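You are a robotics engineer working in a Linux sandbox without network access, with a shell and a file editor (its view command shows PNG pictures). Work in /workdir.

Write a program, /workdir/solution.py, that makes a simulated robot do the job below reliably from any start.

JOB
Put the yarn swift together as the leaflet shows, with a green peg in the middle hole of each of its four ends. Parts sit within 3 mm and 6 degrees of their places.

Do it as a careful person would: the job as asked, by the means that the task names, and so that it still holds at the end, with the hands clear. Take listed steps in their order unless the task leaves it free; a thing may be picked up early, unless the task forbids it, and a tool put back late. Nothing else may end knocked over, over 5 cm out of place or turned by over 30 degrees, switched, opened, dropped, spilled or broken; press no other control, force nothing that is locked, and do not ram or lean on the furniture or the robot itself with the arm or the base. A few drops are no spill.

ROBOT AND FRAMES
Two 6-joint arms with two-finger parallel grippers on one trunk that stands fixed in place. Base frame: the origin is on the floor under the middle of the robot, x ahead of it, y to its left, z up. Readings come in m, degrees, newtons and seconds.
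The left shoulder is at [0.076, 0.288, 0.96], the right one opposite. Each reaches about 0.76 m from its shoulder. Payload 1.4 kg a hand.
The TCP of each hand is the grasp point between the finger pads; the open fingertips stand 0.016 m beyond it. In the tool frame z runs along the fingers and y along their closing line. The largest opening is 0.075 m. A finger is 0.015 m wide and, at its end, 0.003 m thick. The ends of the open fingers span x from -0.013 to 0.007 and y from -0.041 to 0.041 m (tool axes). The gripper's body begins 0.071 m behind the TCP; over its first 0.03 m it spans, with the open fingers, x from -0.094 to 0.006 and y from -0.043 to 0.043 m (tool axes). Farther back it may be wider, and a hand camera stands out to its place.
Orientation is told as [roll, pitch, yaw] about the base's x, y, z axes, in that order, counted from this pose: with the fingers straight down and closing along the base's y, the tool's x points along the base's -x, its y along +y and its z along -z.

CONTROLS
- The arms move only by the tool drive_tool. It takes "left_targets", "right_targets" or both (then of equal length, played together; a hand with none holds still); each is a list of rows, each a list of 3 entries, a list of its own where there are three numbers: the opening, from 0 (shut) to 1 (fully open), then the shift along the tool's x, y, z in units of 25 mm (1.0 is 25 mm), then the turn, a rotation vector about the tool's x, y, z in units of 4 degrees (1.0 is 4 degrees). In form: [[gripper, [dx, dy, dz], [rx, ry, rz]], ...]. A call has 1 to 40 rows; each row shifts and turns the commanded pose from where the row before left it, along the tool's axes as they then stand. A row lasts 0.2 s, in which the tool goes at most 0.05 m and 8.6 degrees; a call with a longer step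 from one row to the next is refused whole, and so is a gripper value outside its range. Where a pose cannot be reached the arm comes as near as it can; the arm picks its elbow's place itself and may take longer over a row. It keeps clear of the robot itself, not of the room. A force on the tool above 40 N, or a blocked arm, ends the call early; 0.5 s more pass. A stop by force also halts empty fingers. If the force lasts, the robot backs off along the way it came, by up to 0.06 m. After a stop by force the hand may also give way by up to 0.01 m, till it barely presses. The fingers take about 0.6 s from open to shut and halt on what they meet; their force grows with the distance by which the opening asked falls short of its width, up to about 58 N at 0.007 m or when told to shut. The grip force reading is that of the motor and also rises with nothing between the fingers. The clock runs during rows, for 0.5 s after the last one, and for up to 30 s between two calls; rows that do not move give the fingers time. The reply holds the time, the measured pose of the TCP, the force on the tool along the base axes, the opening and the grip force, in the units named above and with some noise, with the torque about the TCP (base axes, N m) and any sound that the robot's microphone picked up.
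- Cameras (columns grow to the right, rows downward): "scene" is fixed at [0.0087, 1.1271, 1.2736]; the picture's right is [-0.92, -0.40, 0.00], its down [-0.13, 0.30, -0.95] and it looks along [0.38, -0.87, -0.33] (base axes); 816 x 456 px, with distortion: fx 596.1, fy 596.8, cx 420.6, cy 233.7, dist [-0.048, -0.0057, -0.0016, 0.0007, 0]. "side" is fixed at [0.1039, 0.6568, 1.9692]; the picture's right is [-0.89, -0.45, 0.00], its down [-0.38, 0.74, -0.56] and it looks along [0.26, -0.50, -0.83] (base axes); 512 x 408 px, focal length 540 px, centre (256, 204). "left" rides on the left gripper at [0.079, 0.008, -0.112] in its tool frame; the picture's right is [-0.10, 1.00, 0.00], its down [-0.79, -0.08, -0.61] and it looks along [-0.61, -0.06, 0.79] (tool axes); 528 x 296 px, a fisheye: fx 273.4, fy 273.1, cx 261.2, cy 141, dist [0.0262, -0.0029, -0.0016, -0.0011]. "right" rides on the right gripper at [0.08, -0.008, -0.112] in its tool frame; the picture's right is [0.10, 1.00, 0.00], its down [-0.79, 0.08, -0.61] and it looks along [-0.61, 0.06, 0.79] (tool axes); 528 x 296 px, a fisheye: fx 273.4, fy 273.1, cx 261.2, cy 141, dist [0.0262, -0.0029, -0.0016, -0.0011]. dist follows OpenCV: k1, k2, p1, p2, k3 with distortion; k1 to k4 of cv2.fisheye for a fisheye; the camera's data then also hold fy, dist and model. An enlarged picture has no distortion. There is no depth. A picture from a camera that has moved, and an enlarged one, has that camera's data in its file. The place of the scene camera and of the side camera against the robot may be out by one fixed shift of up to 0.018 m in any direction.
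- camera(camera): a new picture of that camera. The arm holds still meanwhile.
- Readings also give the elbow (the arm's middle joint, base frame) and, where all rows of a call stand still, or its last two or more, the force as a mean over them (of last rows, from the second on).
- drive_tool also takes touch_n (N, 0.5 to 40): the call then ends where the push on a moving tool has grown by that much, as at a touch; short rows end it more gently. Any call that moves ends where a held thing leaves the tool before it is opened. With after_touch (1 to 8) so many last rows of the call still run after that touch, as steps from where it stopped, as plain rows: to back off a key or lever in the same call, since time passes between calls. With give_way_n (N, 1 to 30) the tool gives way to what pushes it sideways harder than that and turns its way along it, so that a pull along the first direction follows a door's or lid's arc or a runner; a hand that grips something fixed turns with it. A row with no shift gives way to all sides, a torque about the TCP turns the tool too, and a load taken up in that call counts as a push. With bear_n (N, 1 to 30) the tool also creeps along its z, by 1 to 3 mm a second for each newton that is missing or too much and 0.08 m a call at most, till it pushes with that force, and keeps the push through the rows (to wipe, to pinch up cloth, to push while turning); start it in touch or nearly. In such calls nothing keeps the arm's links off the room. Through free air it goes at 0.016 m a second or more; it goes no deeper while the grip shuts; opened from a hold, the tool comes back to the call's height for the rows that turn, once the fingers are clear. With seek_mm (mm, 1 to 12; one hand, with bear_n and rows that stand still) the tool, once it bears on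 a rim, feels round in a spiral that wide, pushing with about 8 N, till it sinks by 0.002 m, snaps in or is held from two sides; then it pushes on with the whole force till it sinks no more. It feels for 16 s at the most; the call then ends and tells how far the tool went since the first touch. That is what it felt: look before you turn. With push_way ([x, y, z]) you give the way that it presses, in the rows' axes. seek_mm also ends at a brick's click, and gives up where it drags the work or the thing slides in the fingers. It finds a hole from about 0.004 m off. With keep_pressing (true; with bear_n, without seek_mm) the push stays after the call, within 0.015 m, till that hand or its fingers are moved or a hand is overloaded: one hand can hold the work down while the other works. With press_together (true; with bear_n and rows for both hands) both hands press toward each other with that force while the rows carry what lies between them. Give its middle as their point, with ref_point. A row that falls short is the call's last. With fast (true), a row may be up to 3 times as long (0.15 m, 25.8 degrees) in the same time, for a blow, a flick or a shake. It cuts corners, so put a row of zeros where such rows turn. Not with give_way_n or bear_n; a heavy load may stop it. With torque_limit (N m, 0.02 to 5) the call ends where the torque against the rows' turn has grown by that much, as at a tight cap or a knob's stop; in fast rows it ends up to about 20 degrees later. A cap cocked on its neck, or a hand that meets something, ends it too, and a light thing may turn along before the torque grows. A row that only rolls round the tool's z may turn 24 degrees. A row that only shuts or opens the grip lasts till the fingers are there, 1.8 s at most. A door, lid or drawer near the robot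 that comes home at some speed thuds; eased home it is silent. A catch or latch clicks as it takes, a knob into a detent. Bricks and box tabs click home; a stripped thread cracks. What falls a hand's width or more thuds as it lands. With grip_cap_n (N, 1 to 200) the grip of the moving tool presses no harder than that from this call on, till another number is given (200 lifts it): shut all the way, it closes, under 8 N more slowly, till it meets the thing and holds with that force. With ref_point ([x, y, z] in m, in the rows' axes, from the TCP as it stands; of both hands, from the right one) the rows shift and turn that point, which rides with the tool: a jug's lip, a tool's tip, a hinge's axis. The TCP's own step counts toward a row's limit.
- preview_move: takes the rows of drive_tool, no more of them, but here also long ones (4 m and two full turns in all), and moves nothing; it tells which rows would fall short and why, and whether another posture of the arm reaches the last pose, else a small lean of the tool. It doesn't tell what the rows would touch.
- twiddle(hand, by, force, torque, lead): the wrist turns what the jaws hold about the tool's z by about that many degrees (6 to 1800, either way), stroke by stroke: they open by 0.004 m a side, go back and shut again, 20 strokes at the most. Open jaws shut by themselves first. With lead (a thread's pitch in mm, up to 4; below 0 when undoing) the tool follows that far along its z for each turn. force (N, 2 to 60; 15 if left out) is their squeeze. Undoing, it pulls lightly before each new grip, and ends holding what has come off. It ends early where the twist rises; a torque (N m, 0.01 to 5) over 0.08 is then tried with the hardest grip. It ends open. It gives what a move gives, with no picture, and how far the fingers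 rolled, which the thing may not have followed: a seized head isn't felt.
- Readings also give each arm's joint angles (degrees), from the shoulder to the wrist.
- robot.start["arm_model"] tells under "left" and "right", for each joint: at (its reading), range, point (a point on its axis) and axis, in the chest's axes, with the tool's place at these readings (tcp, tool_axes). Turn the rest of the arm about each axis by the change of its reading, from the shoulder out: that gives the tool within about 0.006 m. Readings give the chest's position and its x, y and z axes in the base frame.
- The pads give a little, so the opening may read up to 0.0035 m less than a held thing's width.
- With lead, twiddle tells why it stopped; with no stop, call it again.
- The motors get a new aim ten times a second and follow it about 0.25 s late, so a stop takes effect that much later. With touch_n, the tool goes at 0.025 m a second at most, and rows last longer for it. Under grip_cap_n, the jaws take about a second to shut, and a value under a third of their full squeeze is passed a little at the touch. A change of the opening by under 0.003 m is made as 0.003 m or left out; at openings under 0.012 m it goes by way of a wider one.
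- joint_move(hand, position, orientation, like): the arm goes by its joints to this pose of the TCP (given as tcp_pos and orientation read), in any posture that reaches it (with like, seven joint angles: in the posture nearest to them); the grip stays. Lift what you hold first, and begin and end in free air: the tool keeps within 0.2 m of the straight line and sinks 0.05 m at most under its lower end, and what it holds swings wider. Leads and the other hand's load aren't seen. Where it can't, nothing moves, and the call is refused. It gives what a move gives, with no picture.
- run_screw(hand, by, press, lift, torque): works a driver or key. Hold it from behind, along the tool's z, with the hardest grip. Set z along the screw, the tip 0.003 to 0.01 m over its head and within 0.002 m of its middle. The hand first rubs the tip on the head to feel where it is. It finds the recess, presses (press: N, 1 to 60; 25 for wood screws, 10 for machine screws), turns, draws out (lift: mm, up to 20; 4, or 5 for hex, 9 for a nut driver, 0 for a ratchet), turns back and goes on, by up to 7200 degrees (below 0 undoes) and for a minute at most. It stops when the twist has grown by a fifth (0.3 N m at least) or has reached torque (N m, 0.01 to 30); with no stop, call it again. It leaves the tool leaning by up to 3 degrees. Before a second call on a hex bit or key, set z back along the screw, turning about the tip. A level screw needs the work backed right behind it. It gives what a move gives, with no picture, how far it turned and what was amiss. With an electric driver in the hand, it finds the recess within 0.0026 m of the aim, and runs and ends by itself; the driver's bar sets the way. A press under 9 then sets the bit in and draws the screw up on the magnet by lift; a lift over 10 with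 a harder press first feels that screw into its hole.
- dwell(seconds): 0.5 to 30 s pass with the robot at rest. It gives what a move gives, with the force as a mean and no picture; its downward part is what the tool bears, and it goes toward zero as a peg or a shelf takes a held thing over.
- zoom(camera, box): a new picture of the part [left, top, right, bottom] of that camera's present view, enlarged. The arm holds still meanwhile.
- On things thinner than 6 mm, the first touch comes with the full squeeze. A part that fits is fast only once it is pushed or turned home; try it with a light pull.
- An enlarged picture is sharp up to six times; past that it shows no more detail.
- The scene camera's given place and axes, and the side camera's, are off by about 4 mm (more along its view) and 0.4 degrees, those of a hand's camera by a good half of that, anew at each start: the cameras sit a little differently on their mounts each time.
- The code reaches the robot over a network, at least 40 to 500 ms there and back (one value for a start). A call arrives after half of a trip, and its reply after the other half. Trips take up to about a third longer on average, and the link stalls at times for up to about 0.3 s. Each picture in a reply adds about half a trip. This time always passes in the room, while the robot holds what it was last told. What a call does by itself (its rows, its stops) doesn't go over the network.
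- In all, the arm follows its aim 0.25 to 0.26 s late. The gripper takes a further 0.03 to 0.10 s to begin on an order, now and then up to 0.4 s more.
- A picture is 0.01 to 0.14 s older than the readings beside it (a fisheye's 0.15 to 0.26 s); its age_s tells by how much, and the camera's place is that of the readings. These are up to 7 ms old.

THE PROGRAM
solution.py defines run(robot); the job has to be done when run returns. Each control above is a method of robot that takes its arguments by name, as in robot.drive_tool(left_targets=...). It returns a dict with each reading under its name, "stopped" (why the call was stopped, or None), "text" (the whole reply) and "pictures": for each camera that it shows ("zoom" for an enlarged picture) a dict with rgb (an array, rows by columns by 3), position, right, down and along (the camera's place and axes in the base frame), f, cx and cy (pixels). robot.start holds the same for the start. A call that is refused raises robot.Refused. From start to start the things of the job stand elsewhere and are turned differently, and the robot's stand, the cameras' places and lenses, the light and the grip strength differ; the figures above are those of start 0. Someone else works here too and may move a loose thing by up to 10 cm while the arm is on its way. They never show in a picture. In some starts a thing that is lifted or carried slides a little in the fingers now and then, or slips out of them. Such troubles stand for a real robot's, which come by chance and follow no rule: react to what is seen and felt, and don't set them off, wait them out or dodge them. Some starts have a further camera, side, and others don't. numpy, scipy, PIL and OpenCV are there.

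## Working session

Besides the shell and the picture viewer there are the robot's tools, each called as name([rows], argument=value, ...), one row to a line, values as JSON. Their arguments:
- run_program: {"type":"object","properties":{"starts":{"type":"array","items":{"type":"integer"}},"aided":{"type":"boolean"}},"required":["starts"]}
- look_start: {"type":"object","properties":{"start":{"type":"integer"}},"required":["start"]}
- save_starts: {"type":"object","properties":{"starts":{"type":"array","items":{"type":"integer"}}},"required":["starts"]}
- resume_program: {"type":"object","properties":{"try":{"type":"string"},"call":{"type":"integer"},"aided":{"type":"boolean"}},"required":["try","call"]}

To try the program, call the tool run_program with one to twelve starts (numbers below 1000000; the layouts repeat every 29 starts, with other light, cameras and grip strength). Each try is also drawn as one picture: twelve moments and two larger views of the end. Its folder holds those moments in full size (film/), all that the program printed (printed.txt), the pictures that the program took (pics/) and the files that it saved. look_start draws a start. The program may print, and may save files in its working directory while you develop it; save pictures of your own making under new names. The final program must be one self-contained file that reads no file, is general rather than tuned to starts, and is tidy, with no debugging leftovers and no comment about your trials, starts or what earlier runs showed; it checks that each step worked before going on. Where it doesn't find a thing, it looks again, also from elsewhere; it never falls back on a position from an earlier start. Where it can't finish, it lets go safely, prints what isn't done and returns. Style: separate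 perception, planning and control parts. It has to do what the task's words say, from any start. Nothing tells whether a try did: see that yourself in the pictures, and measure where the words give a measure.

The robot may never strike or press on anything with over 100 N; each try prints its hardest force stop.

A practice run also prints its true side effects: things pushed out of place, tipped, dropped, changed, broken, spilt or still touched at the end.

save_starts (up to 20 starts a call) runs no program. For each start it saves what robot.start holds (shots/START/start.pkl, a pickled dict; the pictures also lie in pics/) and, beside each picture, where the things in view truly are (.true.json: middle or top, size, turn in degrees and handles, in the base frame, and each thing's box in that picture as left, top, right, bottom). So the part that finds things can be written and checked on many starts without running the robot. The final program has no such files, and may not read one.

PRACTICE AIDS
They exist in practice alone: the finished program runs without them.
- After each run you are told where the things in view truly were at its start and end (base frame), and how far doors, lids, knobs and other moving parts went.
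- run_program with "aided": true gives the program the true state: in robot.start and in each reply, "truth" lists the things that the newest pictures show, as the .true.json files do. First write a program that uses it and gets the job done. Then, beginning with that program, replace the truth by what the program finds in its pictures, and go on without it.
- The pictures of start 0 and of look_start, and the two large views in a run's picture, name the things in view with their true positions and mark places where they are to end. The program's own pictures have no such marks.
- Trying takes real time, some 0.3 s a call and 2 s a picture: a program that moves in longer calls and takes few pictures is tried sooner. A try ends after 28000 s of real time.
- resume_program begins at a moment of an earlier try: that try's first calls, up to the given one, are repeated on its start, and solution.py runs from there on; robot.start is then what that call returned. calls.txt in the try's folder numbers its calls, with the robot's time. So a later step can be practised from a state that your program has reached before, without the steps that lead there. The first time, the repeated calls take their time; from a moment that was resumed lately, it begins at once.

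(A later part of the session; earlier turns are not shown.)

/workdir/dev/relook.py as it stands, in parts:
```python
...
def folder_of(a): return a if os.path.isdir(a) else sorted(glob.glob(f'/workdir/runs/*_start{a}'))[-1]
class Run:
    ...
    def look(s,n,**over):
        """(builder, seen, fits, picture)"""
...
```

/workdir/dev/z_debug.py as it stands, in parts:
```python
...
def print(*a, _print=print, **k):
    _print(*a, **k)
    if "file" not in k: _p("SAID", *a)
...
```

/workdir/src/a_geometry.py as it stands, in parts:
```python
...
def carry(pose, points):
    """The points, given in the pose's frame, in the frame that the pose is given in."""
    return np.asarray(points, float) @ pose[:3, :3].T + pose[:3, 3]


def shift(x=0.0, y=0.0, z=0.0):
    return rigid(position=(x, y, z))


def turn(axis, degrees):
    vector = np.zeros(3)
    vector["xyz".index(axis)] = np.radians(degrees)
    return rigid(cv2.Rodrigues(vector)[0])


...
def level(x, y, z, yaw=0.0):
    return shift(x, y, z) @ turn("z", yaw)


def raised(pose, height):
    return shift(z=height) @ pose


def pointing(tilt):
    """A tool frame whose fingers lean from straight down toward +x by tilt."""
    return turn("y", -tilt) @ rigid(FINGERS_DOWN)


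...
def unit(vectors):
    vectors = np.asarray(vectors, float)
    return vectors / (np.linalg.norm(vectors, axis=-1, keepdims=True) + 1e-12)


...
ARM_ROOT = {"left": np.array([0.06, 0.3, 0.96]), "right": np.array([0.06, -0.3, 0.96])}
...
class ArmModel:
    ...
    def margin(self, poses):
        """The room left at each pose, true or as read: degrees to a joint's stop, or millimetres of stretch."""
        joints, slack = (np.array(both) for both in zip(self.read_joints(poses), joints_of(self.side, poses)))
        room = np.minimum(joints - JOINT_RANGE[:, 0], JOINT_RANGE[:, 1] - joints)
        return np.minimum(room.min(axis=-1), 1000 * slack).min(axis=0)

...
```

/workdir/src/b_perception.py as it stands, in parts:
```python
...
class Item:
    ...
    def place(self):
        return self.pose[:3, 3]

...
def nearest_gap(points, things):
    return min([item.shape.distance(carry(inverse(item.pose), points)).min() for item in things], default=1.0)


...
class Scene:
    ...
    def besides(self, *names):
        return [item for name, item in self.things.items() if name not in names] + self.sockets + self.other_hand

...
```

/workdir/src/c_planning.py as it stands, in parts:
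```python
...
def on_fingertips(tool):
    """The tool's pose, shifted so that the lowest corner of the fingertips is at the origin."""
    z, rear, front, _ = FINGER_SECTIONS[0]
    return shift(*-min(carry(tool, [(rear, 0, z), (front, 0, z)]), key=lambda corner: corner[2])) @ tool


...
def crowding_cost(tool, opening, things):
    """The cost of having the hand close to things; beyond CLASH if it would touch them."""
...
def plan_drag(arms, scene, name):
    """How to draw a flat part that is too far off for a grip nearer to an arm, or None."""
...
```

View /workdir/dev/m1.png

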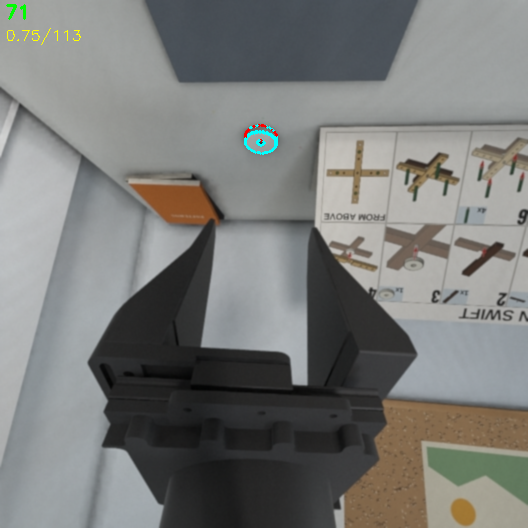

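```bash
cd /workdir/dev && python3 - <<'E'
from relook import *
R=Run(folder_of('92'))
b,seen,fits,q=R.look(71)
sc=b.scene
arm=b.arms[1]
for pos in ([0.751,-0.444,0.756],[0.761,-0.443,0.746],[0.758,-0.445,0.749]):
    sc.things['disc']=replace(sc.things['disc'],pose=level(*pos,0))
    item=sc.things['disc']; things=sc.besides('disc')
    away=(item.place-ARM_ROOT['right'])*(1,1,0); bearing=np.degrees(np.arctan2(away[1],away[0]))
    rim = carry(raised(item.pose, 0.002), item.shape.edges["point"][::3])
    ways=[np.zeros(3)]
    for aside in (0, 20, -20, 40, -40, 60, -60):
        steps = -np.arange(0.005, 0.13, 0.005)[:, None] * turn("z", bearing + aside)[:3, 0]
        ways += itertools.takewhile(lambda way: nearest_gap(rim + way, things) > 0.002, steps)
    way = min(ways, key=lambda way: np.linalg.norm(away + way) + 0.1 * np.linalg.norm(way))
    touch = shift(*0.012 * unit(way)) @ level(0, 0, rim[:, 2].max() - 0.002 - item.place[2], bearing)
    print(pos,'way',way*1000)
    for tilt in range(40,70,4):
        row=[]
        for spin in (-90,-60,60,90):
            tool=touch @ on_fingertips(pointing(tilt) @ turn("z", spin))
            tools = [shift(*item.place + share * way) @ tool for share in (0, 1)]
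            row.append(' '.join('%4.0f/%3.0f'%(arm.margin(raised(p,0.02)),crowding_cost(p,0.0,things)) for p in tools))
        print(tilt,' | '.join(row))
    print(plan_drag(b.arms,sc,'disc') is not None)
E
sed -n '/^def spot(/,/^class Scene/p' ../src/b_perception.py
```

```text
[0.751, -0.444, 0.756] way [-122.37   25.5    -0.  ]
40    6/  0   31/140 |  -14/  0   62/133 |  -16/  0   59/138 |    5/  0   28/160
44   19/  0   31/133 |    1/  0   62/131 |   -2/  0   59/143 |   18/  0   28/140
48   31/  0   32/154 |   15/  0   62/139 |   13/  0   59/146 |   28/  0   30/150
52   30/  0   31/150 |   28/  0   61/159 |   26/  0   59/157 |   27/  0   28/155
56   30/  0   30/155 |   39/  0   57/139 |   38/  0   58/143 |   27/  9   28/150
60   30/106   30/147 |   48/  0   49/137 |   48/  8   50/145 |   27/114   27/162
64   30/154   31/153 |   49/ 21   41/159 |   49/ 23   42/157 |   27/137   28/147
68   30/152   29/154 |   49/144   34/157 |   49/145   34/152 |   27/153   28/155
False
[0.761, -0.443, 0.746] way [-71.54  90.04  -0.  ]
40   -7/  0   38/  0 |  -27/  0   48/  0 |  -28/  0   52/  0 |   -7/  0   21/  0
44    7/  0   37/  5 |  -12/  0   55/  0 |  -13/  0   52/  0 |    6/  0   21/ 12
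48   17/  0   38/  0 |    2/  0   59/  0 |    1/  0   52/ 23 |   17/  0   23/133
52   30/  0   36/ 23 |   14/  0   60/  0 |   14/  0   52/119 |   27/  0   21/155
56   30/  0   36/ 22 |   26/  0   60/  0 |   26/  0   52/138 |   26/  8   22/150
60   30/ 23   35/ 22 |   36/  4   59/  0 |   36/  3   53/143 |   26/124   22/148
64   31/122   35/157 |   44/190   53/195 |   44/197   49/147 |   27/148   23/163
68   30/227   34/227 |   44/395   45/395 |   45/395   42/395 |   27/227   23/227
True
[0.758, -0.445, 0.749] way [-72.29  44.71  -0.  ]
40   -2/  0   34/  0 |  -22/  0   51/  0 |  -23/  0   53/  0 |   -3/  0   25/  0
44   11/  0   33/  3 |   -7/  0   58/  0 |   -9/  0   56/  0 |   11/  0   25/ 17
48   22/  0   34/117 |    7/  0   60/ 17 |    5/  0   56/  0 |   22/  0   26/112
52   30/  0   33/144 |   19/  0   61/123 |   18/  0   56/  2 |   27/  0   25/150
56   30/  0   32/143 |   31/  0   61/137 |   30/  0   56/ 20 |   27/  3   25/160
60   30/ 23   32/148 |   41/  0   59/146 |   40/  9   56/136 |   26/134   25/156
64   30/125   32/145 |   46/106   51/149 |   46/122   50/124 |   27/151   26/152
68   30/145   32/153 |   46/245   43/245 |   46/245   42/245 |   27/152   26/154
True
def spot(picture, shape):
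    """Guesses at where things of this shape are in the picture."""
    if shape is BOARD:
        like = np.max([likeness(picture.rgb, colour) for colour in (SLATE, WOOD, DARK, GREEN)], axis=0)
        return [Item(shape, pose, spread(100, 1, 0.3, 15))
                for pose in spot_slabs(picture, like, *BOARD_SIZE[:2], TABLE + BOARD_SIZE[2], count=3)]
    if shape is DISC:
        return [Item(shape, raised(pose, -DISC_HEIGHT / 2), spread(100, 4, 4, 0.01))
                for pose in spot_discs(picture, TABLE + 0.016)]
    if shape is SEATED_PEG:
        return [Item(shape, pose, spread(100, 1, 1, 0.01))
                for height in (SOCKET_TOP, 2 * BAR_HEIGHT + DISC_HEIGHT) for pose in spot_pegs(picture, TABLE + height)]
    if shape is PEG:
        poses = spot_slabs(picture, likeness(picture.rgb, GREEN), PEG_LENGTH, 2 * PEG_RADIUS, TABLE + 0.011)
        return [Item(shape, pose @ turn("z", yaw) @ LYING @ shift(z=-PEG_LENGTH / 2), spread((5, 100), 100, (10, 4), 0.01))
                for pose in poses for yaw in (0, 180)]
    length = 2 * shape.bounds()[1][0]
    return [Item(shape, raised(pose, -0.005), spread(100, 8, (0.5, 2), 15))
            for pose in spot_slabs(picture, likeness(picture.rgb, shape.colour), length, BAR_WIDTH, TABLE + 0.022)]


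PEGS = ("first peg", "second peg", "third peg", "fourth peg")
BOARDS = ("one board", "other board")
FEET, ARMS = ("base", "cross foot"), ("lower arm", "upper arm")
STAND = (*FEET, "disc")
SHAPES = {**dict.fromkeys(BOARDS, BOARD), "base": BASE, "cross foot": FOOT, "lower arm": LOWER_ARM,
          "upper arm": UPPER_ARM_BAR, **dict.fromkeys(PEGS, SEATED_PEG), "disc": DISC}
TWINS = {BASE: FOOT, FOOT: BASE, LOWER_ARM: UPPER_ARM_BAR, UPPER_ARM_BAR: LOWER_ARM}


class Scene:
```

```bash
cd /workdir && sed -n '/STEP third peg/,$p' runs/049_start65/trace.txt | cut -c1-150 | head -75; cd dev; python3 rat.py 65 214 258
```

```text
STEP third peg #204 seat [0.244 0.048 0.788] yaw 151 errors [-0.1 -0.3 -0.0 0.7 -0.7 -1.0][2 4 -2] [0.3 0.1 0.4 -4.5 -1.3 -3.1][-18 -1 -0]
TAKE third peg #204 t=322.9 right tilt 42 x0 spins 345 255 cost 8 at [0.412 -0.202 0.764]
     jaw 40 -> 39.9
  #207 r p299 p398 up98 W[-4 2] grasp[-0.5 0.9 106.1][0.4 -0.2 0.3]
     nudge err[1.2 0.2 -0.6] lag[0.3 1.2 -0.9] F[0 -0 1] w39.9
  #209 r p299 p399 up98 W[-4 2] grasp[1.0 -0.2 61.7][-0.2 0.2 -0.0]
     nudge err[-0.3 0.8 -0.6] lag[-0.8 0.9 -0.2] F[0 0 1] w39.9
  #211 r p299 p399 up97 W[-4 2] grasp[0.1 -0.0 -0.9][-0.1 0.2 -0.1]
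     jaw 0 -> 15.0
  #214 r p299 p399 up99 W[-4 2] h14.1 m[229.9 -192.9] l1.3 t0.0 above13.2
   > steady left tilt 10 spin 270
TAKE first peg #214 t=339.8 left tilt 10 x0 spins 270 270 cost 0 at [0.386 0.088 0.788]
     jaw 40 -> 40.3
  #217 l p188 ba88 ft85 lo97 up97 W[-3 3]
     nudge err[-1.6 -1.5 -0.6] lag[-1.4 -2.3 0.6] F[0 0 0] w40.3
  #219 l p191 ba92 ft91 lo97 up93 W[-3 2]
     nudge err[-0.6 0.5 0.7] lag[0.6 -1.2 1.5] F[-0 -0 0] w40.3
  #221 l p196 ba97 ft98 lo99 up92 W[-2 3]
     jaw 0 -> 14.7
  #223 l p176 ba88 ft92 lo97 up98 W[-3 3] h1.2 m[3.1 -0.2] l3.6 t0.0 above0.4 hand[4.6 0.4 1.5][0.2 -3.4 -0.2]
     nudge err[-1.2 -0.2 1.3] lag[0.5 0.5 0.1] F[-1 0 0] w15.0
  #226 r p399 ba90 lo98 up96 W[-3 2] h37.7 m[0.5 1.5] l1.2 t0.0 above39.1
   > plug_in
  #227 r p399 ba99 lo99 W[-1 2] h38.8 m[-0.8 1.5] l0.7 t0.0 above38.8
  #228 r p399 ba88 lo96 up99 W[-3 2] h37.6 m[0.6 1.5] l1.1 t0.0 above38.6
     nudge err[-0.2 -0.2 -1.6] lag[1.4 0.7 -0.7] F[-0 -1 1] w15.0
  #230 r p398 ba99 lo96 up99 W[-3 1] h19.7 m[-0.5 -0.3] l1.0 t0.0 above20.6
     nudge err[0.3 -0.0 2.3] lag[1.0 1.4 1.6] F[0 0 1] w15.0
  #232 r p399 ba99 lo94 up99 W[-3 2] h17.0 m[-0.1 -1.7] l0.3 t0.0 above17.0
     nudge err[0.2 1.5 0.1] lag[0.2 1.6 -0.4] F[0 -0 -1] w15.0
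  #234 r p399 ba95 lo96 up99 W[-3 2] h17.9 m[1.7 -0.6] l0.7 t0.0 above18.7
     nudge err[-0.2 -0.1 0.9] lag[-0.6 0.1 -0.2] F[-0 0 0] w15.0
  #236 r p398 ba99 lo95 up99 W[-3 2] h19.0 m[0.1 -0.1] l0.7 t0.0 above19.6
     nudge err[-0.5 -0.2 -0.1] lag[-0.7 0.4 -0.8] F[-1 -0 1] w15.0
  #238 r p398 ba99 lo94 up99 W[-2 2] h15.9 m[-0.9 0.5] l0.5 t0.0 above15.6
     nudge err[-0.9 0.2 -0.8] lag[-0.7 0.9 -0.4] F[-1 -1 -0] w15.0
  #240 r p398 lo96 up99 W[-2 2] h13.0 m[-0.2 -0.0] l0.3 t0.0 above13.7
     nudge err[-0.8 -0.8 0.6] lag[0.1 0.8 0.6] F[0 1 -0] w15.0
  #242 r p398 lo96 up99 W[-4 2] h10.0 m[-0.5 -0.2] l0.6 t0.0 above10.7
     nudge err[-0.1 -0.3 1.2] lag[0.8 1.9 0.6] F[-0 -1 0] w15.0
  #244 r p398 lo94 up99 W[-2 2] h8.0 m[-0.5 0.1] l0.4 t0.0 above8.8
     nudge err[-0.1 0.1 -0.7] lag[0.4 2.4 -0.5] F[0 -0 0] w15.0
  #246 r p399 lo98 up99 W[-3 2] h3.9 m[-0.3 -0.1] l0.5 t0.0 above4.7
     nudge err[-0.5 0.3 -0.3] lag[0.3 2.4 0.4] F[-0 -0 1] w15.0
  #248 r p388 lo95 up99 W[-3 2] h0.3 m[-0.5 -0.3] l0.5 t0.0 above1.0
   > let_go
     jaw 40 -> 39.9
   > plug_in
  #251 l p169 ba99 ft99 lo99 up99 W[-3 2] h1.4 m[3.8 -0.4] l4.0 t0.0 above0.6 hand[4.9 -0.2 2.0][-0.1 -3.7 -0.2]
     nudge err[1.6 -0.9 0.9] lag[2.4 -2.3 2.5] F[-3 2 -0] w14.7
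  #253 l p195 ba93 ft99 lo99 up99 W[-2 2] h1.0 m[-0.6 -0.1] l2.2 t0.0 above0.5
   > let_go
     jaw 40 -> 39.5
  #257 r 
  #260 r 
  #261 r p199 ba79 ft96 lo95 up87 W[0 -3] spin30.8 SWIFT[0.325 0.041]y67
  #263 r ba78 ft95 lo91 up97 W[-1 -3] spin30.8
  #265 r p197 ba71 ft58 lo99 up61 W[1 -0] spin30.9
   > lose third peg [221.0 30.0 788.0]
   > search third peg
  #268 l p198 ba86 ft91 lo92 up83 W[-0 1] spin30.0
      
  #270 l p199 ba90 lo97 W[-1 1] spin29.9
      
  #272 l p194 ba88 ft96 lo99 up95 W[-0 2] spin30.3
      
   > survey
  #275 r p299 p492 ba70 ft99 lo97 up99 W[-3 -0] spin30.6
      
  #278 l p171 ba79 ft95 lo98 up95 W[-3 2] spin29.9
      
  #281 r p197 p287 ba85 ft90 lo94 up97 p382 W[-2 1] grasp[-238.0 -196.1 -183.6][15.1 -105.4 -18.9] spin30.7
      p3[0.244 0.124 0.749]y-127l87.4
TAKE third peg #281 t=472.7 left tilt 58 x-15 spins 0 0 cost 126 at [0.244 0.124 0.749]
     jaw 36 -> 35.7
214 z        b337,-6 a0/-119/0 a0/-29/0 p0/6/0 jaw 0 ->  h14.1 m[229.9 -192.9] l1.3 t0.0 above13.2
215 d  342.2 b337,-6 a0/-119/0 a0/-29/0 p0/6/0
216 d  346.0 b337,-6 a0/-119/0 a0/-29/0 p0/6/0
217 z        b337,-6 a0/-119/0 a0/-29/0 p0/6/0 steady left TAKE first peg jaw 40 -> 
218 d  348.8 b337,-6 a0/-119/0 a0/-29/0 p0/6/0
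219 z        b337,-6 a0/-119/0 a0/-29/0 p0/6/0  
220 d  352.0 b337,-6 a0/-119/0 a0/-29/0 p0/6/0
221 z        b337,-6 a0/-119/0 a0/-29/0 p0/6/0  
222 d  354.1 b337,-6 a0/-119/0 a0/-29/0 p0/6/0
223 z        b337,-6 a0/-119/0 a0/-29/0 p0/6/0 jaw 0 ->  h1.2 m[3.1 -0.2] l3.6 t0.0 above0.4 hand[4.6 0.4 1.5][0.2 -
224 d  359.8 b337,-6 a0/-119/0 a0/-29/0 p0/6/0 p113/-10/1
225 d  361.8 b337,-6 a0/-119/0 a0/-29/0 p0/6/0 p38/-9/1
226 z        b337,-6 a0/-119/0 a0/-29/0 p0/6/0 p38/-9/1   h37.7 m[0.5 1.5] l1.2 t0.0 above39.1
227 z        b337,-6 a0/-119/0 a0/-29/0 p0/6/0 p38/-9/1 plug_in  h38.8 m[-0.8 1.5] l0.7 t0.0 above38.8
228 z        b337,-6 a0/-119/0 a0/-29/0 p0/6/0 p38/-9/1   h37.6 m[0.6 1.5] l1.1 t0.0 above38.6
229 d  364.8 b337,-6 a0/-119/0 a0/-29/0 p0/6/0 p19/-10/1
230 z        b337,-6 a0/-119/0 a0/-29/0 p0/6/0 p19/-10/1   h19.7 m[-0.5 -0.3] l1.0 t0.0 above20.6
231 d  366.5 b337,-6 a0/-119/0 a0/-29/1 p0/6/0 p16/-10/1
232 z        b337,-6 a0/-119/0 a0/-29/1 p0/6/0 p16/-10/1   h17.0 m[-0.1 -1.7] l0.3 t0.0 above17.0
233 d  368.3 b337,-6 a0/-119/0 a0/-30/0 p0/6/0 p18/-10/1
234 z        b337,-6 a0/-119/0 a0/-30/0 p0/6/0 p18/-10/1   h17.9 m[1.7 -0.6] l0.7 t0.0 above18.7
235 d  369.8 b337,-6 a0/-119/0 a0/-30/0 p0/6/0 p19/-10/1
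236 z        b337,-6 a0/-119/0 a0/-30/0 p0/6/0 p19/-10/1   h19.0 m[0.1 -0.1] l0.7 t0.0 above19.6
237 d  371.7 b337,-6 a0/-119/0 a0/-30/1 p0/6/0 p15/-10/1
238 z        b337,-6 a0/-119/0 a0/-30/1 p0/6/0 p15/-10/1   h15.9 m[-0.9 0.5] l0.5 t0.0 above15.6
239 d  373.2 b337,-6 a0/-119/0 a0/-30/0 p0/6/0 p13/-10/1
240 z        b337,-6 a0/-119/0 a0/-30/0 p0/6/0 p13/-10/1   h13.0 m[-0.2 -0.0] l0.3 t0.0 above13.7
241 d  374.8 b337,-6 a0/-119/0 a0/-29/0 p0/6/0 p10/-10/1
242 z        b337,-6 a0/-119/0 a0/-29/0 p0/6/0 p10/-10/1   h10.0 m[-0.5 -0.2] l0.6 t0.0 above10.7
243 d  376.4 b337,-6 a0/-119/0 a0/-29/0 p0/6/0 p8/-10/1
244 z        b337,-6 a0/-119/0 a0/-29/0 p0/6/0 p8/-10/1   h8.0 m[-0.5 0.1] l0.4 t0.0 above8.8
245 d  378.1 b337,-6 a0/-119/0 a0/-29/0 p0/6/0 p4/-9/1
246 z        b337,-6 a0/-119/0 a0/-29/0 p0/6/0 p4/-9/1   h3.9 m[-0.3 -0.1] l0.5 t0.0 above4.7
247 d  379.7 b337,-6 a0/-119/0 a0/-29/0 p0/6/0 p0/-10/1
248 z        b337,-6 a0/-119/0 a0/-29/0 p0/6/0 p0/-10/1   h0.3 m[-0.5 -0.3] l0.5 t0.0 above1.0
249 d  381.6 b337,-6 a0/-119/0 a0/-29/0 p0/6/0 p0/-10/0
250 d  384.0 b337,-6 a0/-119/0 a0/-29/0 p0/6/0 p0/-10/0
251 z        b337,-6 a0/-119/0 a0/-29/0 p0/6/0 p0/-10/0 let_go jaw 40 -> plug_in  h1.4 m[3.8 -0.4] l4.0 t0.0 above0.6 hand[4.9 -0.2 2.0][-0.1
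252 d  385.9 b337,-6 a0/-120/2 a0/-30/1 p1/6/4 p3/-10/1
253 z        b337,-6 a1/-120/2 a0/-30/1 p1/6/4 p3/-10/1   h1.0 m[-0.6 -0.1] l2.2 t0.0 above0.5
254 d  388.2 b336,-6 a0/-104/0 a0/-15/1 p0/42/1 p2/-4/4
255 d  390.6 b334,-10 a0/-93/1 a2/-3/3 p2/31/3 p-67/166/99
256 d  394.6 b327,39 a1/-39/2 a1/50/2 p-74/-36/90 p-2/130/1
257 z        b327,39 a0/-39/0 a0/50/1 p-74/-36/90 p-1/131/0 let_go jaw 40 -> 
258 d  398.9 b325,44 a0/-83/0 a0/7/0 p0/86/0 p-74/-36/90
```

```bash
cd /workdir; wc -l src/*; ls runs | tail -5; ls bak
```

```text
   433 src/a_geometry.py
   801 src/b_perception.py
   325 src/c_planning.py
   140 src/d_control.py
   679 src/e_job.py
  2378 total
049_start91
049_start92
049_start93
049_start94
049_start95
src_1
src_10
src_11
src_2
src_3
src_4
src_5
src_6
src_7
src_8
src_9
```

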